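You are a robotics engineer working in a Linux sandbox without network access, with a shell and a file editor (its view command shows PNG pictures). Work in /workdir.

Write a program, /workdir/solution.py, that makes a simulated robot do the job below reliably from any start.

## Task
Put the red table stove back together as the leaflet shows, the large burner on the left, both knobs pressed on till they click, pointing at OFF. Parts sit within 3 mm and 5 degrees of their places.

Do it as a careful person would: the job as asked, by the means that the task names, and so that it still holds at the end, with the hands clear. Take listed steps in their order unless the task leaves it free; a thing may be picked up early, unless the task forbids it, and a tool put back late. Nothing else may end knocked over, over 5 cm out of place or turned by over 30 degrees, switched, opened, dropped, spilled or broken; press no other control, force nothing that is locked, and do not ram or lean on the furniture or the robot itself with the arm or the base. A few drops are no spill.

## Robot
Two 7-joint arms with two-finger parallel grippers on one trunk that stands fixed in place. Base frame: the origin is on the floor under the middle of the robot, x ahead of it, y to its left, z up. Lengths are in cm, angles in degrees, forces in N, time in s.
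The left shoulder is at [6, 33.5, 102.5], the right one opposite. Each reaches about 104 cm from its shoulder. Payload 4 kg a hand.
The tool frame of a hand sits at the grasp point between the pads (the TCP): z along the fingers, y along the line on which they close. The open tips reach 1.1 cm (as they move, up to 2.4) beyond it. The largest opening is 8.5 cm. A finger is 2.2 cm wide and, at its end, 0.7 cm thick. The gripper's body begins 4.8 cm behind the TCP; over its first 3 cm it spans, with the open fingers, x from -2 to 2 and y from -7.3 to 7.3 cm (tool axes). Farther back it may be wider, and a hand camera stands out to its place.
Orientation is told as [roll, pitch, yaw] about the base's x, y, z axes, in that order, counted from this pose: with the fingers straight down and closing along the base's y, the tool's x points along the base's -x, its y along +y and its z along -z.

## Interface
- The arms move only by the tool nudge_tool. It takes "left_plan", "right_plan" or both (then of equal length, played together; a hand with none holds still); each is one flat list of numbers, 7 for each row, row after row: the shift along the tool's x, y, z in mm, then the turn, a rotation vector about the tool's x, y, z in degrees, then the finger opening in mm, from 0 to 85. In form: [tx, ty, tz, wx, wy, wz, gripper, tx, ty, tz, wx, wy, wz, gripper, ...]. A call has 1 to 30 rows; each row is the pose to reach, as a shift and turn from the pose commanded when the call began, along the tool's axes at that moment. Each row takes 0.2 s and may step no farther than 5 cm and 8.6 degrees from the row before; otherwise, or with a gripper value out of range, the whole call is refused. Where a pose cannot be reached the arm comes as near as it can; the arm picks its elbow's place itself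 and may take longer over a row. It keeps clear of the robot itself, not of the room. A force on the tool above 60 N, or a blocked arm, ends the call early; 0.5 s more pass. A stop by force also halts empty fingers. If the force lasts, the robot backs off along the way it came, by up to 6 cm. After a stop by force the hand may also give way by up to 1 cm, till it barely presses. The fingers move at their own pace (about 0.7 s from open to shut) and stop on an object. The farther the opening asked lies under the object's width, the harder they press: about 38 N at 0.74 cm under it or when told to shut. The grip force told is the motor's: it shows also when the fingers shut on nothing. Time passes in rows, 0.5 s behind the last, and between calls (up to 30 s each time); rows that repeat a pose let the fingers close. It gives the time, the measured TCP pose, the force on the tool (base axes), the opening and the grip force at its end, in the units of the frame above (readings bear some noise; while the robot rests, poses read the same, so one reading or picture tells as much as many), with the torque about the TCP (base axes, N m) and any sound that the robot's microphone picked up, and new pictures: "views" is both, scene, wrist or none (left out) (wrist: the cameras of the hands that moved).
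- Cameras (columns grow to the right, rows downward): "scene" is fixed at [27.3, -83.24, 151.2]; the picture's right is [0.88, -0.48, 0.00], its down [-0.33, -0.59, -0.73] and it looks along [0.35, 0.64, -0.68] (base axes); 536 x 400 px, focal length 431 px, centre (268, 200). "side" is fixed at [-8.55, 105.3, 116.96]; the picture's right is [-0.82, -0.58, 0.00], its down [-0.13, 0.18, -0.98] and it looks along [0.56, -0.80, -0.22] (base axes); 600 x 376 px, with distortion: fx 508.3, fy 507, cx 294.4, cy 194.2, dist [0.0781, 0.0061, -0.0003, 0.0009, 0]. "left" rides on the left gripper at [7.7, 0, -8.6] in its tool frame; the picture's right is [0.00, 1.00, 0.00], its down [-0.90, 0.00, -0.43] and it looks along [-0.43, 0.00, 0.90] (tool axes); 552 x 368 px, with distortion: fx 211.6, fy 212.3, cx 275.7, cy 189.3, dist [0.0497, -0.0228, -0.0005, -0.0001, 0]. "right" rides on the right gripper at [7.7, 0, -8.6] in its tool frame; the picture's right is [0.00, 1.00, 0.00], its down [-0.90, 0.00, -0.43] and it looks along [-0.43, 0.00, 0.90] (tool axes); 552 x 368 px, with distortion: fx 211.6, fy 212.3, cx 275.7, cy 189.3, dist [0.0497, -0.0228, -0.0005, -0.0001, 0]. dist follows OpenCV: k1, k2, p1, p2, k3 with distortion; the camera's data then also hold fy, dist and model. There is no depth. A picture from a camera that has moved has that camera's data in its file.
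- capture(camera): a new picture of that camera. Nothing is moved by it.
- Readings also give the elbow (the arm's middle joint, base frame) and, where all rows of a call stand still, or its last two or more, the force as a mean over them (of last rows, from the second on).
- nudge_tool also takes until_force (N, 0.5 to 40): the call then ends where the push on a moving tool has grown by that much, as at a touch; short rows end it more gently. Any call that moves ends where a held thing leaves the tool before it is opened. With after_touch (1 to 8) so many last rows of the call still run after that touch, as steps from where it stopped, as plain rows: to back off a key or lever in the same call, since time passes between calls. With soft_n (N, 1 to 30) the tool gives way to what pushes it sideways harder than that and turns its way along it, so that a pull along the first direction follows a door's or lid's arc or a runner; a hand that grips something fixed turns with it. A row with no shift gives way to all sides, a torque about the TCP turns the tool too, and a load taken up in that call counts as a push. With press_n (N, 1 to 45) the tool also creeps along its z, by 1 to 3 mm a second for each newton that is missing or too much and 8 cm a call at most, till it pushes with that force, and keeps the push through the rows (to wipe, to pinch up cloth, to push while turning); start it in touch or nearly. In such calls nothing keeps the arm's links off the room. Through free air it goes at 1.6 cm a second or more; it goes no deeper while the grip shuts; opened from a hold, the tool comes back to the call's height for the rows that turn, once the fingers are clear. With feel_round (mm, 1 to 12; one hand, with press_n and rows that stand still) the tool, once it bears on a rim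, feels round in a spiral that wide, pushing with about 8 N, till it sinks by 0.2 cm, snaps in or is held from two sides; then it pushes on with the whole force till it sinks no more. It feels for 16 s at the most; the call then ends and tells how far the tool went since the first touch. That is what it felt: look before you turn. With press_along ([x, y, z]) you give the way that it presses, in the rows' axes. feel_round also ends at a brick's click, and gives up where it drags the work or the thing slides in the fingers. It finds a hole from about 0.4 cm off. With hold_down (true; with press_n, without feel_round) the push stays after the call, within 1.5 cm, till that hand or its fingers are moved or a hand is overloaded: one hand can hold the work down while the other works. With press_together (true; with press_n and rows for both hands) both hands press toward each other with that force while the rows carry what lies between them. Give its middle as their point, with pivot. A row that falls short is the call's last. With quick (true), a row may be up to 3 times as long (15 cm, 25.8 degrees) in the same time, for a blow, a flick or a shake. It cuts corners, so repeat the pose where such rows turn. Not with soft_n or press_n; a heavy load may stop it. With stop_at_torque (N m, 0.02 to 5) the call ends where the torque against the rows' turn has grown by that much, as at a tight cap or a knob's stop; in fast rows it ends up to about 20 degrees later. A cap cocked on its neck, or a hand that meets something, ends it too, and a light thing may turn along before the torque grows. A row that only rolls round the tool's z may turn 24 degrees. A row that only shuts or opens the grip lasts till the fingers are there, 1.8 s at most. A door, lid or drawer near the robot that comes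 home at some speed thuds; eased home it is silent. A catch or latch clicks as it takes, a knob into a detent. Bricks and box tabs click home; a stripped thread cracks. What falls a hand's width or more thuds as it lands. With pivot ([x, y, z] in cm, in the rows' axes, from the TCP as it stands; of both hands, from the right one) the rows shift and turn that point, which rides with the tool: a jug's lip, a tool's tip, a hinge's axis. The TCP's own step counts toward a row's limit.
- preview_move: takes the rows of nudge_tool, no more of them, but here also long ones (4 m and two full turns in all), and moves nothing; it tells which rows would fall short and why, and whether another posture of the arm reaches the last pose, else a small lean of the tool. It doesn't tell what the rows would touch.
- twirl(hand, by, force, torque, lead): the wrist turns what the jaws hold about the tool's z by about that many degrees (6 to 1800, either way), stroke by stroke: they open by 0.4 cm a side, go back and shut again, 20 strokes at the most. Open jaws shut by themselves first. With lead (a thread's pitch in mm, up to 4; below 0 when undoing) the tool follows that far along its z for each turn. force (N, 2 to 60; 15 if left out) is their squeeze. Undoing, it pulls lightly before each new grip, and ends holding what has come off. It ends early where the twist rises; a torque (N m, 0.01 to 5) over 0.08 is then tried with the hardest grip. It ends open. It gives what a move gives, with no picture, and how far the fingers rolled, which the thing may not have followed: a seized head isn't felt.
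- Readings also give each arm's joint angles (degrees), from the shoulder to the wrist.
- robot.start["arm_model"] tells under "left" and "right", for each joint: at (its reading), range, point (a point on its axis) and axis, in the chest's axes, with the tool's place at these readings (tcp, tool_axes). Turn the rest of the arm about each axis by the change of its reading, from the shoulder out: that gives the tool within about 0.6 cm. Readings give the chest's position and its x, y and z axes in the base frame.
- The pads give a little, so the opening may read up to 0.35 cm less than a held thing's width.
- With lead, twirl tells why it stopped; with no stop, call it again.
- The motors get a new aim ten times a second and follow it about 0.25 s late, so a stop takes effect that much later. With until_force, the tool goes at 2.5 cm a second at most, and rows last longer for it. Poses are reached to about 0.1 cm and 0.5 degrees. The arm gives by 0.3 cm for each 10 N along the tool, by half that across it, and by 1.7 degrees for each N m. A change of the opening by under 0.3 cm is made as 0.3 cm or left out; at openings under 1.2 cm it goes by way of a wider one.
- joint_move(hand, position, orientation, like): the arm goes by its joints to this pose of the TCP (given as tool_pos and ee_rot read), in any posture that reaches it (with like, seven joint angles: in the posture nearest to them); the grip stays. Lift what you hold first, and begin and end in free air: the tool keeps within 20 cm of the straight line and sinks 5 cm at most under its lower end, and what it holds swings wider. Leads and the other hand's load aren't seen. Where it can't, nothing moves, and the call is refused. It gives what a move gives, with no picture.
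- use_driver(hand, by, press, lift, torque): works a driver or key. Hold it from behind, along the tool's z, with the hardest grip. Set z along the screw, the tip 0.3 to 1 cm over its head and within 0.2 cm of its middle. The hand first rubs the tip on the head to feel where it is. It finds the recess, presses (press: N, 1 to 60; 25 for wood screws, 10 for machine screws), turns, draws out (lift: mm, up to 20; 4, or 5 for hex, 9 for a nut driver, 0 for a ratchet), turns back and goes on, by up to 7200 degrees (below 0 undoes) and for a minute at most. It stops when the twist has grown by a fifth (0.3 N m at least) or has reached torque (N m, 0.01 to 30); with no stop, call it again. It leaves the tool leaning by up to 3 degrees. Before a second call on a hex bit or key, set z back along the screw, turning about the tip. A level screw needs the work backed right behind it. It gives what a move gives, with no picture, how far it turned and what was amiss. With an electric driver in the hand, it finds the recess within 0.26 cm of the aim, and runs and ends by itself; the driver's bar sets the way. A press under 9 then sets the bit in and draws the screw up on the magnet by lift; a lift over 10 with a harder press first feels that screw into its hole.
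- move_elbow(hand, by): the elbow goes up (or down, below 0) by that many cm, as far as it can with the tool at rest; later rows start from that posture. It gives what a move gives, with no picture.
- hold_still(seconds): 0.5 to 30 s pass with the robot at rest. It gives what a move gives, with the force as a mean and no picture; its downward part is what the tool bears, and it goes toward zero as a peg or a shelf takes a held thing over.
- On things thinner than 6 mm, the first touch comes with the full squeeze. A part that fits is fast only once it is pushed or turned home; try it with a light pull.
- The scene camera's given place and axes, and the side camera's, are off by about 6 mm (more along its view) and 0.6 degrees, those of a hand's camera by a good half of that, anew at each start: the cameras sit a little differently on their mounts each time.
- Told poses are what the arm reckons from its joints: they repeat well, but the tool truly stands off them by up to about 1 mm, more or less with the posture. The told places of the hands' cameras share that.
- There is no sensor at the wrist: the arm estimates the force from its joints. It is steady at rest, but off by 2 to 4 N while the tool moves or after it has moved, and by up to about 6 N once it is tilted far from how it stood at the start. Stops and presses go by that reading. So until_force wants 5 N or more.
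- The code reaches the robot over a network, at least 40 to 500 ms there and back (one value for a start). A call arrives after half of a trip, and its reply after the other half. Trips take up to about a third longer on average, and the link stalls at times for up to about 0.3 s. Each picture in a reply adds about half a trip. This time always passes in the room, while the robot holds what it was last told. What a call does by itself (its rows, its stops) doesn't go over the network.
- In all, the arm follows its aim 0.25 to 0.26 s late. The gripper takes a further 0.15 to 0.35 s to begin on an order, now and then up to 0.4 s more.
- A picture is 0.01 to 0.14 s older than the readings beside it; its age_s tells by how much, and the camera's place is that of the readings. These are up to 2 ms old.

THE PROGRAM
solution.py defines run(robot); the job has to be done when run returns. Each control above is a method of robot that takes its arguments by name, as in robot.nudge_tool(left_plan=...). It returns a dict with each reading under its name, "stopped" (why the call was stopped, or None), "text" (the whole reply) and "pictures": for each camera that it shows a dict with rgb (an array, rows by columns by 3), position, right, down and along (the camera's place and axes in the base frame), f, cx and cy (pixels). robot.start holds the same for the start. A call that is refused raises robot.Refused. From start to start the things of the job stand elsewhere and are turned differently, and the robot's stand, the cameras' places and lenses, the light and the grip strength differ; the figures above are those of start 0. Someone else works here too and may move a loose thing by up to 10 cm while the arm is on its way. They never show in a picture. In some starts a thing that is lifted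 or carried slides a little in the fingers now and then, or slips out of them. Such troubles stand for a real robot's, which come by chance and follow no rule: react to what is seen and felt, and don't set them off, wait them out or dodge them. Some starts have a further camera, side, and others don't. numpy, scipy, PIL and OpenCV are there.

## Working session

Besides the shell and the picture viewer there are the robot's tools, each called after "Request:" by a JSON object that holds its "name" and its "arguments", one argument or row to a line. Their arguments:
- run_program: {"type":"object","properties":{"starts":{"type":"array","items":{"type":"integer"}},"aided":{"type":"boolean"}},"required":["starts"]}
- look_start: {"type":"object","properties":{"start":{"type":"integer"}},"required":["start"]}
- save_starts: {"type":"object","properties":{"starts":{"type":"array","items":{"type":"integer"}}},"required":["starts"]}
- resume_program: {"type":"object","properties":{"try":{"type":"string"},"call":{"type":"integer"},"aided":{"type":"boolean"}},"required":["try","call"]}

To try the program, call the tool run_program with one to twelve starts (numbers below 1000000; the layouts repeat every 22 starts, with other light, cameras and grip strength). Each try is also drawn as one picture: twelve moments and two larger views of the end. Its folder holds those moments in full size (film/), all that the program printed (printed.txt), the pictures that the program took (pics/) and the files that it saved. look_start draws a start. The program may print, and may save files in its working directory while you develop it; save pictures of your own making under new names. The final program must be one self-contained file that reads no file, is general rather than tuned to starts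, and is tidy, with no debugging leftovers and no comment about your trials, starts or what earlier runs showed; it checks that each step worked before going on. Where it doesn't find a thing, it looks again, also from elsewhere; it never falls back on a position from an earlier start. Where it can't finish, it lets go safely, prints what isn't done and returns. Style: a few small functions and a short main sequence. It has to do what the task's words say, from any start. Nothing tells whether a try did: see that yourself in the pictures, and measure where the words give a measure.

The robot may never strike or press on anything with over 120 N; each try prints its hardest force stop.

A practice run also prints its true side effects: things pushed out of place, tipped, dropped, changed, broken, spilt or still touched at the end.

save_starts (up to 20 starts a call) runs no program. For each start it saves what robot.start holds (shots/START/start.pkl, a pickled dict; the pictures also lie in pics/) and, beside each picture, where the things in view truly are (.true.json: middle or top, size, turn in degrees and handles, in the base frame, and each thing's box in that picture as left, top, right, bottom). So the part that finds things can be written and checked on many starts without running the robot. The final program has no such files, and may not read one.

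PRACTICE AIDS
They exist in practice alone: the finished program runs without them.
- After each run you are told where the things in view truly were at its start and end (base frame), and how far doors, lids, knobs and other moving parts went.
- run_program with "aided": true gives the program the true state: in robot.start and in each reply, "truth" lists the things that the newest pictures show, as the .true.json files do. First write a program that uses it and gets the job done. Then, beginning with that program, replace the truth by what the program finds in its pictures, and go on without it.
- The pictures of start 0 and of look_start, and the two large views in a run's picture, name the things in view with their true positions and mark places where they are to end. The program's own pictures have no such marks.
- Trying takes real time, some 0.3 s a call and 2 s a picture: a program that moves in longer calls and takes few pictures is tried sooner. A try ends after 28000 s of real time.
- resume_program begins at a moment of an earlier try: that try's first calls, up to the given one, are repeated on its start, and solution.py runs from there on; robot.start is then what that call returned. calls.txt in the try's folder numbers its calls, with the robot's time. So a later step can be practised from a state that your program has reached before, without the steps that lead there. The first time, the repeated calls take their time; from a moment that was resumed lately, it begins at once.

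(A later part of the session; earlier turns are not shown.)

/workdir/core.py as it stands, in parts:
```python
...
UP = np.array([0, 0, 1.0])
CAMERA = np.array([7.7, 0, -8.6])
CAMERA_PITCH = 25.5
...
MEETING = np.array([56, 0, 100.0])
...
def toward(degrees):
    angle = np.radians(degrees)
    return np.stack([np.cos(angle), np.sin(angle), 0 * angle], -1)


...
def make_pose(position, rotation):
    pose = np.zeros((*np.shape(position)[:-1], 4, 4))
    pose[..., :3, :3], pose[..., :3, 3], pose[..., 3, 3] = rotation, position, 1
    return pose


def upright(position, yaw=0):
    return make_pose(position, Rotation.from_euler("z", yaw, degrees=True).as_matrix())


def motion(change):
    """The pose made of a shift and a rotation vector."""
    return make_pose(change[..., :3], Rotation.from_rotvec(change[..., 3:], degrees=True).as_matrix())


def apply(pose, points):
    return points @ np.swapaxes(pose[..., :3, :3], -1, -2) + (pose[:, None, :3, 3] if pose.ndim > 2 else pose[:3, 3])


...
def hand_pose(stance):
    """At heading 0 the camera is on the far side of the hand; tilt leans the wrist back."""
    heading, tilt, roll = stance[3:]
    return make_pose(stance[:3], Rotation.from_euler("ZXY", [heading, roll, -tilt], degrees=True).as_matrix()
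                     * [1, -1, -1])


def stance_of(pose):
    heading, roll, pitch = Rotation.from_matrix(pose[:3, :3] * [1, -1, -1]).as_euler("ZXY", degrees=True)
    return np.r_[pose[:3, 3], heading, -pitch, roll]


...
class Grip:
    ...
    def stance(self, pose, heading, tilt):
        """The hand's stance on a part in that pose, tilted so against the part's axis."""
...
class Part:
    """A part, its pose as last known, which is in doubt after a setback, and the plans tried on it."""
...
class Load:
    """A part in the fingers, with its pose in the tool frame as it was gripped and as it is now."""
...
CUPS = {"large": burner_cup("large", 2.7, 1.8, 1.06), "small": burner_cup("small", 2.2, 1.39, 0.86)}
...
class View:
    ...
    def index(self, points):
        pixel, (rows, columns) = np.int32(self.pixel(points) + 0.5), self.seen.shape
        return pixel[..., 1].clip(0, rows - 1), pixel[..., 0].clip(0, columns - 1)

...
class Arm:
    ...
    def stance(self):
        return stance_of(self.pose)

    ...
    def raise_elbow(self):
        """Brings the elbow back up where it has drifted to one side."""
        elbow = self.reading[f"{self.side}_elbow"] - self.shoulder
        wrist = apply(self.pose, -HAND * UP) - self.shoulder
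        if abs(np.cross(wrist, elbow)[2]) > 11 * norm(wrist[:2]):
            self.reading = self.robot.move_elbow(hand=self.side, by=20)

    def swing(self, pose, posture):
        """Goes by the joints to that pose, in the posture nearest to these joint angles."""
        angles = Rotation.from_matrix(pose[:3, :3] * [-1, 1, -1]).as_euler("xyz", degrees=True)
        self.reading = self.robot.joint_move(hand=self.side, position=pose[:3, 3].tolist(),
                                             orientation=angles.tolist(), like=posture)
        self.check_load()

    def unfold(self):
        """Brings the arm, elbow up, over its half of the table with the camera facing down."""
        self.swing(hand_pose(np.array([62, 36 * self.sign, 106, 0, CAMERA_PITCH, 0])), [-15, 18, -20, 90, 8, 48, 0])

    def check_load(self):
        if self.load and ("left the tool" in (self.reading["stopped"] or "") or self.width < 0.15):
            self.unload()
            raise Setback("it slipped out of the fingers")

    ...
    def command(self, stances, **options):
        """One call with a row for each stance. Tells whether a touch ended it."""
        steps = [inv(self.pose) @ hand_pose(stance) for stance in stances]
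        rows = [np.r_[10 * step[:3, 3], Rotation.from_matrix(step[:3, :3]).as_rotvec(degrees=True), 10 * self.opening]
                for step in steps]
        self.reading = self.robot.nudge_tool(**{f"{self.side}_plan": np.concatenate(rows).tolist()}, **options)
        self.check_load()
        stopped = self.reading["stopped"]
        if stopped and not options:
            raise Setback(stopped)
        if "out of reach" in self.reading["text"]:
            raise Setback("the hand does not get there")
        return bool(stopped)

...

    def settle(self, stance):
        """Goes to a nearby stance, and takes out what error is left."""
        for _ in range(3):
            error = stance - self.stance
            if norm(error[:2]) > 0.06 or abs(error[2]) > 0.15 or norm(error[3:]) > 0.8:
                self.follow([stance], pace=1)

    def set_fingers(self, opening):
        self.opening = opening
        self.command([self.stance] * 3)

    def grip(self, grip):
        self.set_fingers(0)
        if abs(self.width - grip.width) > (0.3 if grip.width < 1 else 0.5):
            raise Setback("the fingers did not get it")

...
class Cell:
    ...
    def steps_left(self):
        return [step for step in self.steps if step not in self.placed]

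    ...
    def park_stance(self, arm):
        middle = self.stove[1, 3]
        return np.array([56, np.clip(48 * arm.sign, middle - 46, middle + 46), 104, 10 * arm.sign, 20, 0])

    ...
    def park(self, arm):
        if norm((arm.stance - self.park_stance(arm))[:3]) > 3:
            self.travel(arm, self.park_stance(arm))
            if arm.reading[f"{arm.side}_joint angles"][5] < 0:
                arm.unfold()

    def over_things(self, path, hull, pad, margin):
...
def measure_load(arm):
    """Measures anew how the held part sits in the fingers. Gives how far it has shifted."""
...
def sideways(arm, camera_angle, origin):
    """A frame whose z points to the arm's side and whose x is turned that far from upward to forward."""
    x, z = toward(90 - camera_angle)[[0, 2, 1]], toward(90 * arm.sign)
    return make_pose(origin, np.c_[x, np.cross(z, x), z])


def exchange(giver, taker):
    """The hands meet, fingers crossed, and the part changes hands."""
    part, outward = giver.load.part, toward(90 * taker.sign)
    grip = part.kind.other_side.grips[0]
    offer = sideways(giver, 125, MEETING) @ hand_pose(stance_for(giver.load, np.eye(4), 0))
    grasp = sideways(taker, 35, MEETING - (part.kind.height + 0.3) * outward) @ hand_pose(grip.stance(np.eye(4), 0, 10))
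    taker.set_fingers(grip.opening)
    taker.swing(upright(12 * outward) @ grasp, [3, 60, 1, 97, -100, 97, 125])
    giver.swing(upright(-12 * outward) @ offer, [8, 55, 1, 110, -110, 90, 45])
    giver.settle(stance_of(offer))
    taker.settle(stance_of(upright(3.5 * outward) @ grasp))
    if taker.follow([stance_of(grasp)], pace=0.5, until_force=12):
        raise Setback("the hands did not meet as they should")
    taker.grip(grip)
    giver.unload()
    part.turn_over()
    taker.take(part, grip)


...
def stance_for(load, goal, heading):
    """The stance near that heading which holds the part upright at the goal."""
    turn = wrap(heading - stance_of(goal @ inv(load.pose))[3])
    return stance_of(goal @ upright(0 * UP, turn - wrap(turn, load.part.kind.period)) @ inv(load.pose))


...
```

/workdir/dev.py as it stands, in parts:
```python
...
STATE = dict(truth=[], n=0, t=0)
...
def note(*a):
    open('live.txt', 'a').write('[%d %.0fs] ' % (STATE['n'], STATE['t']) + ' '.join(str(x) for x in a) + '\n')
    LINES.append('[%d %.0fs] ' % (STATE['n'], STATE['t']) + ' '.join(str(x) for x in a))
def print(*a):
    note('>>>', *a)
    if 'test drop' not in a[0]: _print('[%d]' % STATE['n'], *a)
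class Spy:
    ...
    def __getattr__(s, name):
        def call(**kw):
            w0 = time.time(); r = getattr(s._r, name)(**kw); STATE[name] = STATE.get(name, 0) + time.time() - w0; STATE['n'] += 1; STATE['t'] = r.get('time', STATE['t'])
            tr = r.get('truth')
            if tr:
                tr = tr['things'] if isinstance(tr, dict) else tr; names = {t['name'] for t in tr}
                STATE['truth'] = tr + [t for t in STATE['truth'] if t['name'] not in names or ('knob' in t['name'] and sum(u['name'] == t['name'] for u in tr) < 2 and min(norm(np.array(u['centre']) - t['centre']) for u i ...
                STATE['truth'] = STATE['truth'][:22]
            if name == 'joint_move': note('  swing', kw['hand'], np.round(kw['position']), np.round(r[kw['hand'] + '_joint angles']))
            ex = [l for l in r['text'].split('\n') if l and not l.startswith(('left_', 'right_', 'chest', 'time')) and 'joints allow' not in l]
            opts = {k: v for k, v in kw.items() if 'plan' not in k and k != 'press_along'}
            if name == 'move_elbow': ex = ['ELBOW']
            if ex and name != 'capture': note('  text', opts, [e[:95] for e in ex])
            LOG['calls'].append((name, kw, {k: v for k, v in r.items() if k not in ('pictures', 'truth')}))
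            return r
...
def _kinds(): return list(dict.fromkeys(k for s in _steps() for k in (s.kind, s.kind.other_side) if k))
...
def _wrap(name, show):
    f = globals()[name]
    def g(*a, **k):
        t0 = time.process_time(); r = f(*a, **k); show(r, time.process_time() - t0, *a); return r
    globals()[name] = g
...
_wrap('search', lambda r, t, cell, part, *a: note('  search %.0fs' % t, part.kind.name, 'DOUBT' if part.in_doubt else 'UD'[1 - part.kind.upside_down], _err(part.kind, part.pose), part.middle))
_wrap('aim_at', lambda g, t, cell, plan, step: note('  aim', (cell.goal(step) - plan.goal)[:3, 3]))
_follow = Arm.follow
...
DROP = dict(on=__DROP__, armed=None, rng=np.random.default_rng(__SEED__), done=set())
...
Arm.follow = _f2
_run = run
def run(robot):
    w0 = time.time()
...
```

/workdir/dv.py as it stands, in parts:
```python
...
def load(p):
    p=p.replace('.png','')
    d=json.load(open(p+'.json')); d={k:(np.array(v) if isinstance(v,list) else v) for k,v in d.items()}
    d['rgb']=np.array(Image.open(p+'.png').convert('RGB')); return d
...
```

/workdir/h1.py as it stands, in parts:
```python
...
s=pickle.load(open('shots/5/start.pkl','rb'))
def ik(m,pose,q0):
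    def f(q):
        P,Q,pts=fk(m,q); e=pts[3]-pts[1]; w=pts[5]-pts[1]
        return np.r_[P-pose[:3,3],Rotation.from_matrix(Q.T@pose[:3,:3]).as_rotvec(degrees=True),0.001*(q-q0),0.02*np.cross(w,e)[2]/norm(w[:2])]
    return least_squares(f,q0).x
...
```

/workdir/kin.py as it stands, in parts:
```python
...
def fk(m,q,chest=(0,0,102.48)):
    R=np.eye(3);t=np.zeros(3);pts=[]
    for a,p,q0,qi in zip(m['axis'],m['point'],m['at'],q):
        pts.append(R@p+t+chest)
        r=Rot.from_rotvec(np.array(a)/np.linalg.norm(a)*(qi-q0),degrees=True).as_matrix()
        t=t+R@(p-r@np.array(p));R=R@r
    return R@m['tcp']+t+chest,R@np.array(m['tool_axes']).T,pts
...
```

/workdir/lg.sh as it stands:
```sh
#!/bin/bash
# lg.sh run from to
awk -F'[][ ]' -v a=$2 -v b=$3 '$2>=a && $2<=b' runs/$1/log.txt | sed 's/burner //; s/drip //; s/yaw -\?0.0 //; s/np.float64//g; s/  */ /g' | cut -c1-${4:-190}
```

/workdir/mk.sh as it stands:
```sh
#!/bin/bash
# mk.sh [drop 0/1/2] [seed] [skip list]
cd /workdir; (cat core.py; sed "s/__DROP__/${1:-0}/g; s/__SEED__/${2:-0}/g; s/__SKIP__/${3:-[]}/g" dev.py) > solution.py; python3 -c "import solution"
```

```bash
cd /workdir; ./lg.sh 020_start303 46 90 190; echo;  ./lg.sh 020_start304 48 210 170 | grep -v "is_home\|aim"
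```

```text
[46 91s] survey 12.2s ((22.0), (-25.0), (16.5)) 14 []
[46 91s] PLAN large cup cost 0 left tilt 15 h -15->-15 roll 0 1.1s
[49 108s] fit measure_part large cup v23 sc 0.80 sh 1.00 col 1.0 mv [-0.09 0.03 0. ] err [ 0.01 -0. 0.02] lean 0.0/0 
[54 116s] fit in_hand large cup v24 sc 0.55 sh 0.90 col 0.9 mv [-0.05 -0.06 -0.02] err [-0. -0.07 0.04] lean 0.3/1 
[56 123s] DROP large cup [78.85 15.74 81.17]
[56 123s] >>> large cup: test drop; looking again
[64 132s] search 18s large cup U err [0.12 0.01 0.02] lean 0.0/180 [79.42 23.51 75.42]
[64 132s] >>> large cup: it has fallen over; setting it right
[64 132s] PLAN large cup cost 108 left tilt 15 h -30->-30 roll 0 0.7s
[66 152s] fit measure_part large cup^ v28 sc 0.68 sh 1.00 col 0.9 mv [-0.07 0.05 0. ] err [0.05 0.06 0.02] lean 0.0/180 
[72 162s] fit in_hand large cup^ v29 sc 0.31 sh 0.92 col 0.6 mv [ 0.05 -0.02 0.11] err [0.16 0. 0.1 ] lean 2.3/180 
[77 176s] swing right [ 62. -36. 106.] [-16. 19. -17. 88. 6. 49. -2.]
[78 178s] swing left [ 62. 36. 106.] [-17. 18. -18. 88. 7. 49. -2.]
[78 178s] >>> Stopping: it found no way there; nothing moved
[86 200s] >>> Not done: large ring, small drip ring, large cup, small burner cup, large burner crown, small burner crown, large burner cap, small burner cap, large pan support, small pan sup
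[86 200s] wall 463 cpu 44 {'joint_move': 34, 'capture': 57, 'nudge_tool': 329}

[48 106s] survey 14.1s ((18.5), (-20.0), (22.0)) 14 [('knob', [97.8, -42.0, 74.0], 'err [ 0.34 -0.32 0.08] yaw 14.0 lean 0.0/0'), ('small pan support', [75.6, -47.0, 74.0
[48 106s] PLAN large cup cost 1 left tilt 15 h -30->-30 roll 0 1.1s
[51 126s] fit measure_part large cup v23 sc 0.72 sh 1.00 col 1.0 mv [-0.16 0.09 0. ] err [0.07 0.04 0.03] lean 0.0/0 
[57 136s] fit in_hand large cup v24 sc 0.46 sh 0.85 col 0.9 mv [ 0.02 0.01 -0.03] err [ 0.07 -0. 0.04] lean 0.6/0 
[59 143s] DROP large cup [69.18 6.09 81.11]
[59 143s] >>> large cup: test drop; looking again
[67 154s] search 22s large cup D err [ 0.36 -0.47 0.13] lean 68.5/90 [69.16 7.23 76.83]
[67 154s] >>> large cup: it has fallen over; setting it right
[67 154s] PLAN large cup cost 27 left tilt -15 h -91->-91 roll 0 2.3s
[69 187s] text {'hand': 'left', 'by': 20} ['ELBOW']
[74 195s] fit in_hand large cup v28 sc 0.19 sh 0.74 col 0.7 mv [-0.09 -0.31 0.06] err [-0.13 -0.82 0.2 ] lean 70.2/90 
[80 216s] text {'hand': 'left', 'by': 20} ['ELBOW']
[85 220s] search 19s large cup D err [0.04 0.06 0.03] lean 0.0/0 [55.84 15.16 75.43]
[85 220s] PLAN large cup cost 10 left tilt 25 h 16->-30 roll 0 1.1s
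[89 251s] text {'hand': 'left', 'by': 20} ['ELBOW']
[90 251s] fit measure_part large cup v33 sc 0.75 sh 1.00 col 1.0 mv [ 0.01 -0.08 0. ] err [ 0.06 -0.03 0.03] lean 0.0/0 
[95 260s] fit in_hand large cup v34 sc 0.54 sh 0.84 col 1.0 mv [-0.01 0.08 -0.06] err [ 0.05 -0.03 -0.01] lean 0.7/0 
[97 267s] fit in_hand large cup v35 sc 0.37 sh 0.78 col 0.7 mv [ 0.02 0.06 -0.02] err [ 0.09 -0.03 0.02] lean 0.7/1 
[99 269s] fit in_hand large cup v36 sc 0.37 sh 0.70 col 0.8 mv [ 0.03 0.04 -0.01] err [ 0.04 -0.06 -0.04] lean 0.2/0 
[101 272s] fit in_hand large cup v37 sc 0.38 sh 0.79 col 0.8 mv [ 0.01 0.03 -0.01] err [ 0.08 -0.01 0. ] lean 0.0/0 
[108 288s] PLAN small cup cost 1 right tilt 15 h 0->0 roll 0 0.9s
[110 293s] fit measure_part small cup v40 sc 0.78 sh 1.00 col 1.0 mv [-0.05 -0.05 0. ] err [ 0.19 -0.22 0.03] lean 0.0/0 
[115 304s] fit in_hand small cup v41 sc 0.60 sh 0.95 col 0.9 mv [ 0.03 -0. -0.07] err [ 0.12 -0.08 -0.08] lean 0.6/1 
[117 310s] DROP small cup [ 65.01 -36.42 81.11]
[117 310s] >>> small cup: test drop; looking again
[128 326s] search 17s small cup D err [ 0.19 0.05 -0.04] lean 48.6/42 [ 64.99 -37.25 75.56]
[128 326s] >>> small cup: it has fallen over; setting it right
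[128 326s] PLAN small cup cost 52 right tilt 45 h -91->-91 roll 0 2.4s
[133 356s] fit in_hand small cup v45 sc 0.39 sh 0.74 col 0.9 mv [-0.03 -0.02 0.05] err [ 0.08 0.02 -0.03] lean 48.3/42 
[143 378s] search 16s small cup D err [ 0.19 -0.16 0.03] lean 0.0/0 [ 55.69 -45.36 75.43]
[143 378s] PLAN small cup cost 3 right tilt 15 h -30->-0 roll 0 0.7s
[147 401s] fit measure_part small cup v50 sc 0.72 sh 0.99 col 1.0 mv [-0.05 0.06 0. ] err [ 0.14 -0.11 0.03] lean 0.0/0 
[152 410s] fit in_hand small cup v51 sc 0.53 sh 0.90 col 1.0 mv [ 0.06 -0.04 -0.06] err [ 0.2 -0.07 0.04] lean 0.3/0 
[154 416s] fit in_hand small cup v52 sc 0.63 sh 0.89 col 0.9 mv [ 0.01 -0.09 -0.05] err [ 0.18 -0.08 -0.02] lean 0.5/0 
[156 418s] fit in_hand small cup v53 sc 0.62 sh 0.93 col 0.9 mv [-0. -0.02 -0.05] err [ 0.21 -0.1 0.05] lean 0.4/1 
[158 422s] fit in_hand small cup v54 sc 0.63 sh 0.92 col 0.9 mv [ 0. -0.04 -0.04] err [ 0.14 -0.09 0.02] lean 0.3/0 
[162 430s] text {'hand': 'right', 'by': 20} ['ELBOW']
[165 433s] PLAN large crown cost 1 right tilt 15 h 0->0 roll 0 1.2s
[167 438s] fit measure_part large crown v57 sc 0.62 sh 0.96 col 1.0 mv [-0.01 0.07 0. ] err [ 0.17 -0.09 0.08] lean 0.0/0 
[172 446s] fit in_hand large crown v58 sc 0.58 sh 0.94 col 1.0 mv [ 0.08 -0.05 -0.01] err [ 0.12 -0.13 -0.01] lean 0.1/0 
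[174 454s] DROP large crown [ 61.15 -26.1 81.11]
[174 454s] >>> large crown: test drop; looking again
[185 470s] search 19s large crown U err [ 0.21 -0.12 0.08] lean 0.0/180 [ 55.51 -26.22 74.88]
[185 470s] >>> large crown: it has fallen over; setting it right
[185 470s] PLAN large crown cost 3 right tilt 15 h 30->15 roll 0 0.5s
[187 492s] fit measure_part large crown^ v62 sc 0.69 sh 1.00 col 1.0 mv [-0.05 -0.02 0. ] err [ 0.16 -0.14 0.08] lean 0.0/180 
[192 501s] fit in_hand large crown^ v63 sc 0.45 sh 0.87 col 1.0 mv [ 0.01 0.01 -0.02] err [ 0.15 -0.03 0.05] lean 0.2/180 
[197 515s] swing left [ 62. 36. 106.] [-17. 19. -18. 88. 6. 49. -2.]
[198 517s] swing right [ 62. -36. 106.] [-17. 18. -18. 88. 6. 49. -2.]
[198 517s] >>> Stopping: it found no way there; nothing moved
[206 538s] >>> Not done: large ring, small drip ring, large crown, small burner crown, large burner cap, small burner cap, large pan support, small pan support, left beze
[206 538s] wall 1302 cpu 140 {'joint_move': 38, 'capture': 146, 'nudge_tool': 949, 'move_elbow': 30}
```

```bash
cd /workdir && cat h1.py kin.py; sed -n 72,80p runs/020_start303/calls.txt; python3 - <<'EOF'
import pickle
L=pickle.load(open('/workdir/runs/020_start303/log.pkl','rb'))
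c=L['calls'][75]; print(c[0], c[2]['text'])
EOF
```

```text
import pickle, numpy as np
from kin import fk
from core import *
np.set_printoptions(precision=0,suppress=True,linewidth=200)
s=pickle.load(open('shots/5/start.pkl','rb'))
def ik(m,pose,q0):
    def f(q):
        P,Q,pts=fk(m,q); e=pts[3]-pts[1]; w=pts[5]-pts[1]
        return np.r_[P-pose[:3,3],Rotation.from_matrix(Q.T@pose[:3,:3]).as_rotvec(degrees=True),0.001*(q-q0),0.02*np.cross(w,e)[2]/norm(w[:2])]
    return least_squares(f,q0).x
for side,sg in (('left',1),('right',-1)):
    m=s['arm_model'][side]
    for end in ([56,0,100,-90*sg,100,0],[56,0,100,-90*sg,100,25*sg],[56,0,100,-90*sg,100,-25*sg],[56,0,100,-90*sg,110,65*sg],[56,0,100,-90*sg,110,-65*sg],[56,0,100,-90*sg,130,65*sg],[56,0,100,-90*sg,130,-65*sg]):
        q=np.array([-15,18,-20,90,8,48,0.]); a=np.array([58,25*sg,100,-10*sg,15,0]); mx=0
        for st in np.linspace(a,end,12): q=ik(m,hand_pose(st),q); mx=max(mx,abs(q[5]))
        H=hand_pose(np.array(end,float)); print(side,end[3:],q,'cam',apply(H,CAMERA),'wrist',apply(H,-31*UP),'maxj6 %.0f'%mx)
import numpy as np,pickle
from scipy.optimize import least_squares
from lib0 import *
def fk(m,q,chest=(0,0,102.48)):
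    R=np.eye(3);t=np.zeros(3);pts=[]
    for a,p,q0,qi in zip(m['axis'],m['point'],m['at'],q):
        pts.append(R@p+t+chest)
        r=Rot.from_rotvec(np.array(a)/np.linalg.norm(a)*(qi-q0),degrees=True).as_matrix()
        t=t+R@(p-r@np.array(p));R=R@r
    return R@m['tcp']+t+chest,R@np.array(m['tool_axes']).T,pts
def ik(m,p,R,q0):
    def f(q):
        P,Q,_=fk(m,q); return np.r_[P-p,Rot.from_matrix(Q.T@R).as_rotvec(degrees=True),0.001*(q-q0)]
    return least_squares(f,q0).x
if __name__=='__main__':
    np.set_printoptions(precision=1,suppress=True,linewidth=200)
    for i in range(22):
        s=pickle.load(open(f'shots/{i}/start.pkl','rb'))
        print(i,s['left_joint angles'],s['right_joint angles'])
    for side,sg in (('left',1),('right',-1)):
        m=s['arm_model'][side]
        q=ik(m,[48,38*sg,108],frame(0,25.5),np.array([-15,15,-15,100,0,40,0.]));print(q,fk(m,q))
72 162.1 s capture
73 168.8 s nudge_tool
74 171.4 s nudge_tool
75 173.0 s nudge_tool
76 174.6 s nudge_tool
77 176.0 s joint_move
78 177.8 s joint_move
79 185.9 s nudge_tool
80 188.1 s nudge_tool
nudge_tool time: 174.6
left_tool_pos: [55.9, 40.83, 103.96]
left_ee_rot: [-0.2, 20.1, -169.8]
left_contact_force: [0.2, 0.1, -0.8]
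left_mean force: [0.24, 0.01, -0.72]
left_ft_torque: [0.06, 0.02, 0.03]
left_gripper_width: 5.4
left_grip_force: 23.6
left_joint angles: [-20.3, 14.8, -15.0, 94.7, 6.8, 51.0, -7.1]
left_elbow: [15.7, 37.2, 143.19]
right_tool_pos: [56.0, -47.96, 103.97]
right_ee_rot: [-0.1, 20.1, 170.1]
right_contact_force: [-0.1, -0.1, 1.4]
right_mean force: [-0.14, -0.09, 1.45]
right_ft_torque: [-0.25, 0.07, 0.09]
right_gripper_width: 8.53
right_grip_force: 0.0
right_joint angles: [-21.1, 16.4, -3.3, 91.8, -2.6, 51.9, 9.5]
right_elbow: [16.87, -37.81, 142.89]
right joints allow a turn about the tool's z of: [230.0, -220.0]
chest position: [0.0, -0.01, 102.47]
chest axes: [[1.0, 0.0, 0.0], [0.0, 1.0, 0.0], [0.0, 0.0, 1.0]]
```

```bash
cd /workdir && python3 - <<'EOF'
d=open('dev.py').read()
d=d.replace("_run = run\n",'''_ALL = _kinds()
class _P(pickle.Pickler):
    def persistent_id(s, o): return _ALL.index(o) if isinstance(o, Kind) else 'robot' if isinstance(o, Spy) else None
def _dump(cell):
    for a in cell.arms: a.reading = {k: v for k, v in a.reading.items() if k not in ('pictures', 'truth')}
    _P(open('state_%d.pkl' % STATE['n'], 'wb')).dump((cell, DROP, STATE['truth']))
def _load(robot, path):
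    u = pickle.Unpickler(open(path, 'rb')); u.persistent_load = lambda i: robot if i == 'robot' else _ALL[i]
    cell, drop, STATE['truth'] = u.load(); DROP['done'] = drop['done']; STATE['n'] = int(path.split('_')[-1][:-4]); return cell
_find = find
def find(cell, *a, **k):
    _dump(cell); return _find(cell, *a, **k)
_run = run
if __RESUME__:
    def _run(robot):
        global Cell, get_ready
        cell = _load(robot, '/workdir/runs/' + __RESUME__); cell.steps, steps = cell.steps_left(), cell.steps
        Cell, get_ready = lambda *a: cell, lambda cell: None
        _run0(robot)
_run0 = run
''')
open('dev.py','w').write(d)
open('mk.sh','w').write('''#!/bin/bash
# mk.sh [drop 0/1/2] [seed] [skip list] [resume state: 021_start5/state_12.pkl]
cd /workdir; (cat core.py; sed "s/__DROP__/${1:-0}/g; s/__SEED__/${2:-0}/g; s/__SKIP__/${3:-[]}/g; s#__RESUME__#'$4'#g" dev.py) > solution.py; python3 -c "import solution"
''')
EOF
cat > h2.py <<'EOF'
from core import *
np.set_printoptions(precision=0,suppress=True,linewidth=200)
class R: start={}
for g,t in (('left','right'),('right','left')):
    giver,taker=Arm(R,g),Arm(R,t); k=CUPS['large'].other_side; gr=k.grips[0]; part=Part(k,np.eye(4))
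    for tilt in (15,40):
        H=hand_pose(gr.stance(np.eye(4),0,tilt)); load=Load(part,gr,inv(H),inv(H)); outward=toward(90*taker.sign)
        offer = sideways(giver, 125, MEETING) @ hand_pose(stance_for(load, np.eye(4), 0))
        grasp = sideways(taker, 35, MEETING - (k.height + 0.3) * outward) @ hand_pose(k.other_side.grips[0].stance(np.eye(4), 0, 10))
        print(g,tilt,'offer',stance_of(offer),'wrist',apply(offer,-31*UP),'cam',apply(offer,CAMERA),'grasp',stance_of(grasp),apply(grasp,-31*UP),apply(grasp,CAMERA))
EOF
python3 h2.py; python3 h1.py
```

```text
left 15 offer [ 56.   2. 100.  90. -75. -55.] wrist [ 49.  32. 105.] cam [60. 13. 97.] grasp [ 56.  -0. 100.  90. 100.  35.] [ 53. -31.  95.] [ 59. -10. 105.]
left 40 offer [ 56.   3. 100.  90. -50. -55.] wrist [ 39.  26. 112.] cam [ 56.  14. 100.] grasp [ 56.  -0. 100.  90. 100.  35.] [ 53. -31.  95.] [ 59. -10. 105.]
right 15 offer [ 56.  -2. 100. -90. -75.  55.] wrist [ 49. -32. 105.] cam [ 60. -13.  97.] grasp [ 56.   0. 100. -90. 100. -35.] [53. 31. 95.] [ 59.  10. 105.]
right 40 offer [ 56.  -3. 100. -90. -50.  55.] wrist [ 39. -26. 112.] cam [ 56. -14. 100.] grasp [ 56.   0. 100. -90. 100. -35.] [53. 31. 95.] [ 59.  10. 105.]
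left [-90, 100, 0] [  3.  61.   1.  94. -97.  99. 155.] cam [ 56.  10. 106.] wrist [56. 31. 95.] maxj6 99
left [-90, 100, 25] [  3.  61.   1.  89. -94.  99. 176.] cam [ 53.  10. 106.] wrist [58. 31. 95.] maxj6 99
left [-90, 100, -25] [   4.   59.    1.   99. -100.   97.  133.] cam [ 59.  10. 106.] wrist [54. 31. 95.] maxj6 97
left [-90, 110, 65] [   4.   67.    1.   71.   95. -107.   24.] cam [ 52.  11. 102.] wrist [66. 29. 96.] maxj6 107
left [-90, 110, -65] [   6.   55.    1.  114. -115.   95.  103.] cam [ 60.  11. 102.] wrist [46. 29. 96.] maxj6 95
left [-90, 130, 65] [   8.   83.    1.   38.   89. -124.    7.] cam [ 56.  12. 100.] wrist [74. 24. 92.] maxj6 124
left [-90, 130, -65] [  17.   61.    1.  125. -143.  112.  113.] cam [ 56.  12. 100.] wrist [38. 24. 92.] maxj6 112
right [90, 100, 0] [  3.  61.   1.  94. -97.  99. 155.] cam [ 56. -10. 106.] wrist [ 56. -31.  95.] maxj6 99
right [90, 100, -25] [  3.  61.   1.  89. -94.  99. 176.] cam [ 53. -10. 106.] wrist [ 58. -31.  95.] maxj6 99
right [90, 100, 25] [   4.   59.    1.   99. -101.   96.  133.] cam [ 59. -10. 106.] wrist [ 54. -31.  95.] maxj6 96
right [90, 110, -65] [   4.   67.    1.   71.   94. -107.   24.] cam [ 52. -11. 102.] wrist [ 66. -29.  96.] maxj6 107
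right [90, 110, 65] [   6.   55.    1.  114. -115.   95.  103.] cam [ 60. -11. 102.] wrist [ 46. -29.  96.] maxj6 95
right [90, 130, -65] [   8.   83.    1.   38.   89. -124.    7.] cam [ 56. -12. 100.] wrist [ 74. -24.  92.] maxj6 124
right [90, 130, 65] [  17.   61.    1.  125. -143.  112.  113.] cam [ 56. -12. 100.] wrist [ 38. -24.  92.] maxj6 112
```

```bash
cd /workdir && cat > h3.py <<'EOF'
exec(open('h1.py').read().split("for side,sg")[0])
class R: start={}
giver,taker=Arm(R,'left'),Arm(R,'right'); k=CUPS['large'].other_side; gr=k.grips[0]; part=Part(k,np.eye(4))
H=hand_pose(gr.stance(np.eye(4),0,15)); load=Load(part,gr,inv(H),inv(H)); outward=toward(90*taker.sign)
offer = sideways(giver, 125, MEETING) @ hand_pose(stance_for(load, np.eye(4), 0))
grasp = sideways(taker, 35, MEETING - (k.height + 0.3) * outward) @ hand_pose(k.other_side.grips[0].stance(np.eye(4), 0, 10))
for side,q0,pose,like in (('right',[-21.1, 16.4, -3.3, 91.8, -2.6, 51.9, 9.5],upright(12*outward)@grasp,[3, 60, 1, 97, -100, 97, 125]),('left',[-20.3, 14.8, -15.0, 94.7, 6.8, 51.0, -7.1],upright(-12*outward)@offer,[8, 55, 1, 110, -110, 90, 45])):
    m=s['arm_model'][side]; q1=ik(m,pose,np.array(like,float)); print(side,q1,pose[:3,3],fk(m,q1)[0])
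    for q in np.linspace(q0,q1,7): print('  ',fk(m,q)[0])
    q=np.array(q0); P,Q,_=fk(m,q); rv=Rotation.from_matrix(Q.T@pose[:3,:3]).as_rotvec(); print('turn',np.degrees(norm(rv)))
    for a in np.linspace(0,1,7):
        q=ik(m,make_pose(P+a*(pose[:3,3]-P),Q@Rotation.from_rotvec(a*rv).as_matrix()),q); print('    ',q)
print(s['arm_model']['left']['range'])
EOF
python3 h3.py
```

```text
right [-11.  58.   1.  99. -88. 101. 122.] [ 56. -12. 100.] [ 56. -12. 100.]
   [ 56. -48. 104.]
   [ 53. -39.  97.]
   [ 51. -30.  94.]
   [ 50. -23.  94.]
   [ 50. -17.  96.]
   [ 52. -13.  98.]
   [ 56. -12. 100.]
turn 103.44689733631405
     [-18.  16.   0.  92.  -4.  52.  11.]
     [-23.  15.  -0.  99. -29.  49.  36.]
     [-26.  18.   0. 105. -51.  54.  62.]
     [-27.  24.   1. 110. -68.  63.  84.]
     [-25.  34.   1. 111. -78.  75. 101.]
     [-19.  46.   1. 108. -84.  88. 114.]
     [-11.  58.   1.  99. -88. 101. 122.]
left [-14.  45.   2. 107. -84.  85.  27.] [ 56.  14. 100.] [ 56.  14. 100.]
   [ 56.  41. 104.]
   [52. 35. 98.]
   [49. 29. 96.]
   [48. 22. 95.]
   [49. 18. 97.]
   [51. 15. 99.]
   [ 56.  14. 100.]
turn 94.85546018088174
     [-10.  14.  -2.  95.   2.  51.  -3.]
     [-12.  17.   0.  91. -15.  58.   4.]
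     [-15.  21.   1.  91. -30.  64.   7.]
     [-17.  25.   1.  93. -44.  69.  11.]
     [-18.  30.   1.  97. -57.  73.  15.]
     [-17.  37.   1. 102. -71.  78.  21.]
     [-14.  45.   1. 107. -84.  84.  27.]
[[-175.0, 175.0], [-126.0, 126.0], [-175.0, 175.0], [2.0, 145.0], [-175.0, 175.0], [-117.0, 117.0], [-175.0, 175.0]]
```

```bash
cd /workdir && python3 - <<'EOF'
s=open('core.py').read()
def rep(a,b,n=1):
    global s
    assert s.count(a)==n,(a,s.count(a)); s=s.replace(a,b)
rep('''    def swing(self, pose, posture):
        """Goes by the joints to that pose, in the posture nearest to these joint angles."""
        angles = Rotation.from_matrix(pose[:3, :3] * [-1, 1, -1]).as_euler("xyz", degrees=True)
        self.reading = self.robot.joint_move(hand=self.side, position=pose[:3, 3].tolist(),
                                             orientation=angles.tolist(), like=posture)
        self.check_load()

    def unfold(self):
        """Brings the arm, elbow up, over its half of the table with the camera facing down."""
        self.swing(hand_pose(np.array([62, 36 * self.sign, 106, 0, CAMERA_PITCH, 0])), [-15, 18, -20, 90, 8, 48, 0])
''','''    def unfold(self):
        """Brings the arm, elbow up, over its half of the table with the camera facing down."""
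        self.reading = self.robot.joint_move(hand=self.side, position=[62, 36 * self.sign, 106],
                                             orientation=[0, CAMERA_PITCH, 180], like=[-15, 18, -20, 90, 8, 48, 0])
        self.check_load()
''')
rep('''        steps = [inv(self.pose) @ hand_pose(stance) for stance in stances]
        rows = [np.r_[10 * step[:3, 3], Rotation.from_matrix(step[:3, :3]).as_rotvec(degrees=True), 10 * self.opening]
                for step in steps]
''','''        changes = [change_of(inv(self.pose) @ hand_pose(stance)) for stance in stances]
        rows = [np.r_[10 * change[:3], change[3:], 10 * self.opening] for change in changes]
''')
rep('''def apply(pose, points):''','''def change_of(pose):
    return np.r_[pose[:3, 3], Rotation.from_matrix(pose[:3, :3]).as_rotvec(degrees=True)]


def apply(pose, points):''')
rep('''    def settle(self, stance):''','''    def glide(self, pose):
        """Goes straight to that pose, turning the shortest way."""
        change, shares = change_of(inv(self.pose) @ pose), np.sin(np.linspace(0, np.pi / 2, 30)) ** 2
        self.command([stance_of(self.pose @ motion(share * change)) for share in shares])

    def settle(self, stance):''')
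rep('''    taker.set_fingers(grip.opening)
    taker.swing(upright(12 * outward) @ grasp, [3, 60, 1, 97, -100, 97, 125])
    giver.swing(upright(-12 * outward) @ offer, [8, 55, 1, 110, -110, 90, 45])
''','''    taker.opening = grip.opening
    taker.glide(upright(12 * outward) @ grasp)
    giver.glide(upright(-12 * outward) @ offer)
''')
rep('''            arm.unfold()
    measure_load(taker)''','''            arm.glide(hand_pose(cell.park_stance(arm)))
            arm.raise_elbow()
    measure_load(taker)''')
open('core.py','w').write(s)
d=open('dev.py').read()
d=d.replace("""            ex = [l for""","""            if sys._getframe(2).f_code.co_name == 'glide':
                h = [k for k in kw if 'plan' in k][0][:-5]; note('  glide', h, np.round(r[h + '_tool_pos'], 1), np.round(r[h + '_joint angles']), r[h + '_elbow'])
            ex = [l for""")
d=d.replace("_wrap('aim_at',","_wrap('exchange', lambda r, t, g, a: note('  exchanged', a.width, a.reading[a.side + '_contact_force'], g.reading[g.side + '_contact_force']))\n_wrap('aim_at',")
open('dev.py','w').write(d)
EOF
python3 -c "
from core import *
print(Rotation.from_matrix(hand_pose(np.array([62,36,106,0,25.5,0]))[:3,:3]*[-1,1,-1]).as_euler('xyz',degrees=True))"
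./mk.sh 2 1 '["ring","support","small burner cap","small burner cup","small burner crown"]'
```

```text
[  0.   25.5 180. ]
```

Request:
{"name": "run_program", "arguments": {
  "starts": [303,305,306,307],
  "aided": true
}}

```text
start 303: the program crashed; ended at 62 s after 28 calls; force stops 0; side effects: none; picture: runs/021_start303/film.png
truly, at the start (base frame, cm): large drip ring middle [61.0, 38.8, 74.6], turned -155.0 degrees; large burner cup middle [54.7, 22.5, 75.4], turned -29.0 degrees; large burner crown middle [53.9, -17.5, 74.8], turned -91.0 degrees; large burner cap middle [58.0, 2.8, 74.6], turned 86.0 degrees; large pan support middle [90.7, 27.3, 76.7], turned -114.0 degrees; stove knob bezel middle [70.4, 20.1, 74.4], turned -92.0 degrees; small drip ring middle [60.6, -42.9, 74.6], turned -92.0 degrees; small burner cup middle [58.1, -55.9, 75.4], turned 83.0 degrees; small burner crown middle [55.7, 11.9, 74.8], turned -124.0 degrees; small burner cap middle [52.3, -8.4, 74.6], turned -96.0 degrees; small pan support middle [77.4, -44.5, 76.7], turned 167.0 degrees; stove knob bezel middle [72.4, -32.4, 74.4], turned 151.0 degrees; black stove knob middle [77.4, 28.0, 75.2], turned -167.0 degrees; black stove knob middle [56.9, -28.5, 75.2], turned 99.0 degrees; red table stove middle [74.0, -5.0, 77.9], turned -90.0 degrees
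truly, at the end (base frame, cm): large drip ring middle [61.0, 38.8, 74.6], turned -155.0 degrees; large burner cup middle [54.7, 22.5, 75.4], turned -29.0 degrees; large burner crown middle [53.9, -17.5, 74.8], turned -91.0 degrees; large burner cap middle [58.0, 2.8, 74.6], turned 86.0 degrees; large pan support middle [90.7, 27.3, 76.7], turned -114.0 degrees; stove knob bezel middle [70.4, 20.1, 74.4], turned -92.0 degrees; small drip ring middle [60.6, -42.9, 74.6], turned -92.0 degrees; small burner cup middle [58.1, -55.9, 75.4], turned 83.0 degrees; small burner crown middle [55.7, 11.9, 74.8], turned -124.0 degrees; small burner cap middle [52.3, -8.4, 74.6], turned -96.0 degrees; small pan support middle [77.4, -44.5, 76.7], turned 167.0 degrees; stove knob bezel middle [72.4, -32.4, 74.4], turned 151.0 degrees; black stove knob middle [77.4, 28.0, 75.2], turned -167.0 degrees; black stove knob middle [56.9, -28.5, 75.2], turned 99.0 degrees; red table stove middle [74.0, -5.0, 77.9], turned -90.0 degrees; leaflet middle [105.5, -9.4, 87.3], turned -91.0 degrees
Traceback (most recent call last):
  File "solution.py", line 1576, in run
    try: _run(Spy(robot))
         ~~~~^^^^^^^^^^^^
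  File "solution.py", line 1424, in run
    install(cell, step)
    ~~~~~~~^^^^^^^^^^^^
  File "solution.py", line 1474, in install
    try: _install(cell, step)
         ~~~~~~~~^^^^^^^^^^^^
  File "solution.py", line 1380, in install
    part = find(cell, step, turn=40 * (count % 3 - 1))
  File "solution.py", line 1565, in find
    _dump(cell); return _find(cell, *a, **k)
    ~~~~~^^^^^^
  File "solution.py", line 1559, in _dump
    _P(open('state_%d.pkl' % STATE['n'], 'wb')).dump((cell, DROP, STATE['truth']))
    ~~~~~~~~~~~~~~~~~~~~~~~~~~~~~~~~~~~~~~~~~~~~~~~~^^^^^^^^^^^^^^^^^^^^^^^^^^^^^^
_pickle.PicklingError: Can't pickle <class '<run_path>.Cell'>: import of module '<run_path>' failed

start 305: the program crashed; ended at 76 s after 30 calls; force stops 0; side effects: none; picture: runs/021_start305/film.png
truly, at the start (base frame, cm): large drip ring middle [63.9, 35.3, 74.6], turned 123.0 degrees; large burner cup middle [70.1, 19.2, 75.4], turned 139.0 degrees; large burner crown middle [57.5, -18.3, 74.8], turned -12.0 degrees; large burner cap middle [55.6, -9.7, 74.6], turned 96.0 degrees; large pan support middle [83.1, 19.7, 76.7], turned -162.0 degrees; stove knob bezel middle [82.4, 33.1, 74.4], turned 152.0 degrees; small drip ring middle [63.6, -57.7, 74.6], turned 97.0 degrees; small burner cup middle [53.2, -40.2, 75.4], turned -21.0 degrees; small burner crown middle [57.2, 7.3, 74.8], turned -82.0 degrees; small burner cap middle [55.3, -28.6, 74.6], turned -177.0 degrees; small pan support middle [81.4, -45.2, 76.7], turned -48.0 degrees; stove knob bezel middle [66.0, -40.0, 74.4], turned 128.0 degrees; black stove knob middle [58.0, 16.1, 75.2], turned 122.0 degrees; black stove knob middle [65.6, -47.3, 75.2], turned 80.0 degrees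; red table stove middle [74.0, -10.0, 77.9], turned -90.0 degrees
truly, at the end (base frame, cm): large drip ring middle [63.9, 35.3, 74.6], turned 123.0 degrees; large burner cup middle [70.1, 19.2, 75.4], turned 139.0 degrees; large burner crown middle [57.5, -18.3, 74.8], turned -12.0 degrees; large burner cap middle [55.6, -9.7, 74.6], turned 96.0 degrees; large pan support middle [83.1, 19.7, 76.7], turned -162.0 degrees; stove knob bezel middle [82.4, 33.1, 74.4], turned 152.0 degrees; small drip ring middle [63.6, -57.7, 74.6], turned 97.0 degrees; small burner cup middle [53.2, -40.2, 75.4], turned -21.0 degrees; small burner crown middle [57.2, 7.3, 74.8], turned -82.0 degrees; small burner cap middle [55.3, -28.6, 74.6], turned -177.0 degrees; small pan support middle [81.4, -45.2, 76.7], turned -48.0 degrees; stove knob bezel middle [66.0, -40.0, 74.4], turned 128.0 degrees; black stove knob middle [58.0, 16.1, 75.2], turned 122.0 degrees; black stove knob middle [65.6, -47.3, 75.2], turned 80.0 degrees; red table stove middle [74.0, -10.0, 77.9], turned -90.0 degrees; leaflet middle [103.1, -16.6, 87.3], turned -95.0 degrees
Traceback (most recent call last):
  File "solution.py", line 1576, in run
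    try: _run(Spy(robot))
         ~~~~^^^^^^^^^^^^
  File "solution.py", line 1424, in run
    install(cell, step)
    ~~~~~~~^^^^^^^^^^^^
  File "solution.py", line 1474, in install
    try: _install(cell, step)
         ~~~~~~~~^^^^^^^^^^^^
  File "solution.py", line 1380, in install
    part = find(cell, step, turn=40 * (count % 3 - 1))
  File "solution.py", line 1565, in find
    _dump(cell); return _find(cell, *a, **k)
    ~~~~~^^^^^^
  File "solution.py", line 1559, in _dump
    _P(open('state_%d.pkl' % STATE['n'], 'wb')).dump((cell, DROP, STATE['truth']))
    ~~~~~~~~~~~~~~~~~~~~~~~~~~~~~~~~~~~~~~~~~~~~~~~~^^^^^^^^^^^^^^^^^^^^^^^^^^^^^^
_pickle.PicklingError: Can't pickle <class '<run_path>.Cell'>: import of module '<run_path>' failed

start 306: the program crashed; ended at 73 s after 28 calls; force stops 0; side effects: none; picture: runs/021_start306/film.png
truly, at the start (base frame, cm): large drip ring middle [59.7, 33.2, 74.6], turned -92.0 degrees; large burner cup middle [55.1, 18.0, 75.4], turned -5.0 degrees; large burner crown middle [56.9, -17.3, 74.8], turned -73.0 degrees; large burner cap middle [55.1, -1.4, 74.6], turned 161.0 degrees; large pan support middle [81.0, 30.2, 76.7], turned 104.0 degrees; stove knob bezel middle [64.4, 20.4, 74.4], turned -59.0 degrees; small drip ring middle [56.5, -47.7, 74.6], turned -59.0 degrees; small burner cup middle [51.9, -26.8, 75.4], turned -19.0 degrees; small burner crown middle [56.0, 8.4, 74.8], turned 99.0 degrees; small burner cap middle [53.4, -9.4, 74.6], turned -103.0 degrees; small pan support middle [82.1, -34.7, 76.7], turned 73.0 degrees; stove knob bezel middle [59.4, -31.1, 74.4], turned 23.0 degrees; black stove knob middle [75.4, 41.9, 75.2], turned 96.0 degrees; black stove knob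 middle [68.8, -51.4, 75.2], turned -149.0 degrees; red table stove middle [74.0, -5.0, 77.9], turned -90.0 degrees
truly, at the end (base frame, cm): large drip ring middle [59.7, 33.2, 74.6], turned -92.0 degrees; large burner cup middle [55.1, 18.0, 75.4], turned -5.0 degrees; large burner crown middle [56.9, -17.3, 74.8], turned -73.0 degrees; large burner cap middle [55.1, -1.4, 74.6], turned 161.0 degrees; large pan support middle [81.0, 30.2, 76.7], turned 104.0 degrees; stove knob bezel middle [64.4, 20.4, 74.4], turned -59.0 degrees; small drip ring middle [56.5, -47.7, 74.6], turned -59.0 degrees; small burner cup middle [51.9, -26.8, 75.4], turned -19.0 degrees; small burner crown middle [56.0, 8.4, 74.8], turned 99.0 degrees; small burner cap middle [53.4, -9.4, 74.6], turned -103.0 degrees; small pan support middle [82.1, -34.7, 76.7], turned 73.0 degrees; stove knob bezel middle [59.4, -31.1, 74.4], turned 23.0 degrees; black stove knob middle [75.4, 41.9, 75.2], turned 96.0 degrees; black stove knob middle [68.8, -51.4, 75.2], turned -149.0 degrees; red table stove middle [74.0, -5.0, 77.9], turned -90.0 degrees; leaflet middle [105.2, -5.4, 87.3], turned -89.0 degrees
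Traceback (most recent call last):
  File "solution.py", line 1576, in run
    try: _run(Spy(robot))
         ~~~~^^^^^^^^^^^^
  File "solution.py", line 1424, in run
    install(cell, step)
    ~~~~~~~^^^^^^^^^^^^
  File "solution.py", line 1474, in install
    try: _install(cell, step)
         ~~~~~~~~^^^^^^^^^^^^
  File "solution.py", line 1380, in install
    part = find(cell, step, turn=40 * (count % 3 - 1))
  File "solution.py", line 1565, in find
    _dump(cell); return _find(cell, *a, **k)
    ~~~~~^^^^^^
  File "solution.py", line 1559, in _dump
    _P(open('state_%d.pkl' % STATE['n'], 'wb')).dump((cell, DROP, STATE['truth']))
    ~~~~~~~~~~~~~~~~~~~~~~~~~~~~~~~~~~~~~~~~~~~~~~~~^^^^^^^^^^^^^^^^^^^^^^^^^^^^^^
_pickle.PicklingError: Can't pickle <class '<run_path>.Cell'>: import of module '<run_path>' failed

start 307: the program crashed; ended at 63 s after 28 calls; force stops 0; side effects: none; picture: runs/021_start307/film.png
truly, at the start (base frame, cm): large drip ring middle [57.9, 44.7, 74.6], turned 80.0 degrees; large burner cup middle [54.7, 17.1, 75.4], turned 140.0 degrees; large burner crown middle [51.8, -20.0, 74.8], turned 53.0 degrees; large burner cap middle [53.9, 0.2, 74.6], turned -93.0 degrees; large pan support middle [80.4, 27.3, 76.7], turned -110.0 degrees; stove knob bezel middle [64.7, 25.0, 74.4], turned -161.0 degrees; small drip ring middle [66.8, -55.9, 74.6], turned -32.0 degrees; small burner cup middle [61.7, -35.4, 75.4], turned -109.0 degrees; small burner crown middle [56.1, 7.4, 74.8], turned 7.0 degrees; small burner cap middle [56.2, -7.6, 74.6], turned -90.0 degrees; small pan support middle [78.0, -36.6, 76.7], turned 165.0 degrees; stove knob bezel middle [88.7, -48.7, 74.4], turned 24.0 degrees; black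 stove knob middle [56.0, 27.0, 75.2], turned 49.0 degrees; black stove knob middle [56.4, -42.8, 75.2], turned 133.0 degrees; red table stove middle [74.0, -5.0, 77.9], turned -90.0 degrees
truly, at the end (base frame, cm): large drip ring middle [57.9, 44.7, 74.6], turned 80.0 degrees; large burner cup middle [54.7, 17.1, 75.4], turned 140.0 degrees; large burner crown middle [51.8, -20.0, 74.8], turned 53.0 degrees; large burner cap middle [53.9, 0.2, 74.6], turned -93.0 degrees; large pan support middle [80.4, 27.3, 76.7], turned -110.0 degrees; stove knob bezel middle [64.7, 25.0, 74.4], turned -161.0 degrees; small drip ring middle [66.8, -55.9, 74.6], turned -32.0 degrees; small burner cup middle [61.7, -35.4, 75.4], turned -109.0 degrees; small burner crown middle [56.1, 7.4, 74.8], turned 7.0 degrees; small burner cap middle [56.2, -7.6, 74.6], turned -90.0 degrees; small pan support middle [78.0, -36.6, 76.7], turned 165.0 degrees; stove knob bezel middle [88.7, -48.7, 74.4], turned 24.0 degrees; black stove knob middle [56.0, 27.0, 75.2], turned 49.0 degrees; black stove knob middle [56.4, -42.8, 75.2], turned 133.0 degrees; red table stove middle [74.0, -5.0, 77.9], turned -90.0 degrees; leaflet middle [100.4, -6.4, 87.3], turned -89.0 degrees
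Traceback (most recent call last):
  File "solution.py", line 1576, in run
    try: _run(Spy(robot))
         ~~~~^^^^^^^^^^^^
  File "solution.py", line 1424, in run
    install(cell, step)
    ~~~~~~~^^^^^^^^^^^^
  File "solution.py", line 1474, in install
    try: _install(cell, step)
         ~~~~~~~~^^^^^^^^^^^^
  File "solution.py", line 1380, in install
    part = find(cell, step, turn=40 * (count % 3 - 1))
  File "solution.py", line 1565, in find
    _dump(cell); return _find(cell, *a, **k)
    ~~~~~^^^^^^
  File "solution.py", line 1559, in _dump
    _P(open('state_%d.pkl' % STATE['n'], 'wb')).dump((cell, DROP, STATE['truth']))
    ~~~~~~~~~~~~~~~~~~~~~~~~~~~~~~~~~~~~~~~~~~~~~~~~^^^^^^^^^^^^^^^^^^^^^^^^^^^^^^
_pickle.PicklingError: Can't pickle <class '<run_path>.Cell'>: import of module '<run_path>' failed
```

```bash
cd /workdir; ls -l --time-style=full-iso runs/021_*/solution.py runs/021_*/log.txt | cut -c40-; python3 - <<'EOF'
d=open('dev.py').read()
d=d.replace("else 'robot' if isinstance(o, Spy) else None","else 'robot' if isinstance(o, Spy) else o.__name__ if isinstance(o, type) and globals().get(o.__name__) is o and o.__name__ != 'Rotation' else None")
d=d.replace("robot if i == 'robot' else _ALL[i]","robot if i == 'robot' else globals()[i] if isinstance(i, str) else _ALL[i]")
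open('dev.py','w').write(d)
EOF
./mk.sh 2 1 '["ring","support","small burner cap","small burner cup","small burner crown"]'; cd tmp; python3 - <<'EOF'
import runpy
g=runpy.run_path('../solution.py'); g=g['run'].__globals__
class R: start={'a':1}; Refused=KeyError
r=g['Spy'](R); c=g['Cell'](r,g['leaflet_steps']()); c.loose=[g['Part'](g['KNOB'],g['upright']([1,2,3]))]; c.placed[c.steps[0]]=c.loose[0]
g['_dump'](c); d=g['_load'](r,'state_0.pkl'); print(d.loose[0].kind is g['KNOB'], len(d.steps_left()), d.arms[0].robot is r)
EOF
```

```text
27 20:56:18.645283579 +0000 runs/021_start303/log.txt
27 20:53:54.821084026 +0000 runs/021_start303/solution.py
27 20:56:42.054060958 +0000 runs/021_start305/log.txt
27 20:53:56.819635621 +0000 runs/021_start305/solution.py
27 20:56:35.150960449 +0000 runs/021_start306/log.txt
27 20:53:55.219128518 +0000 runs/021_start306/solution.py
27 20:56:19.896420139 +0000 runs/021_start307/log.txt
27 20:53:55.615942554 +0000 runs/021_start307/solution.py
True 13 True
```

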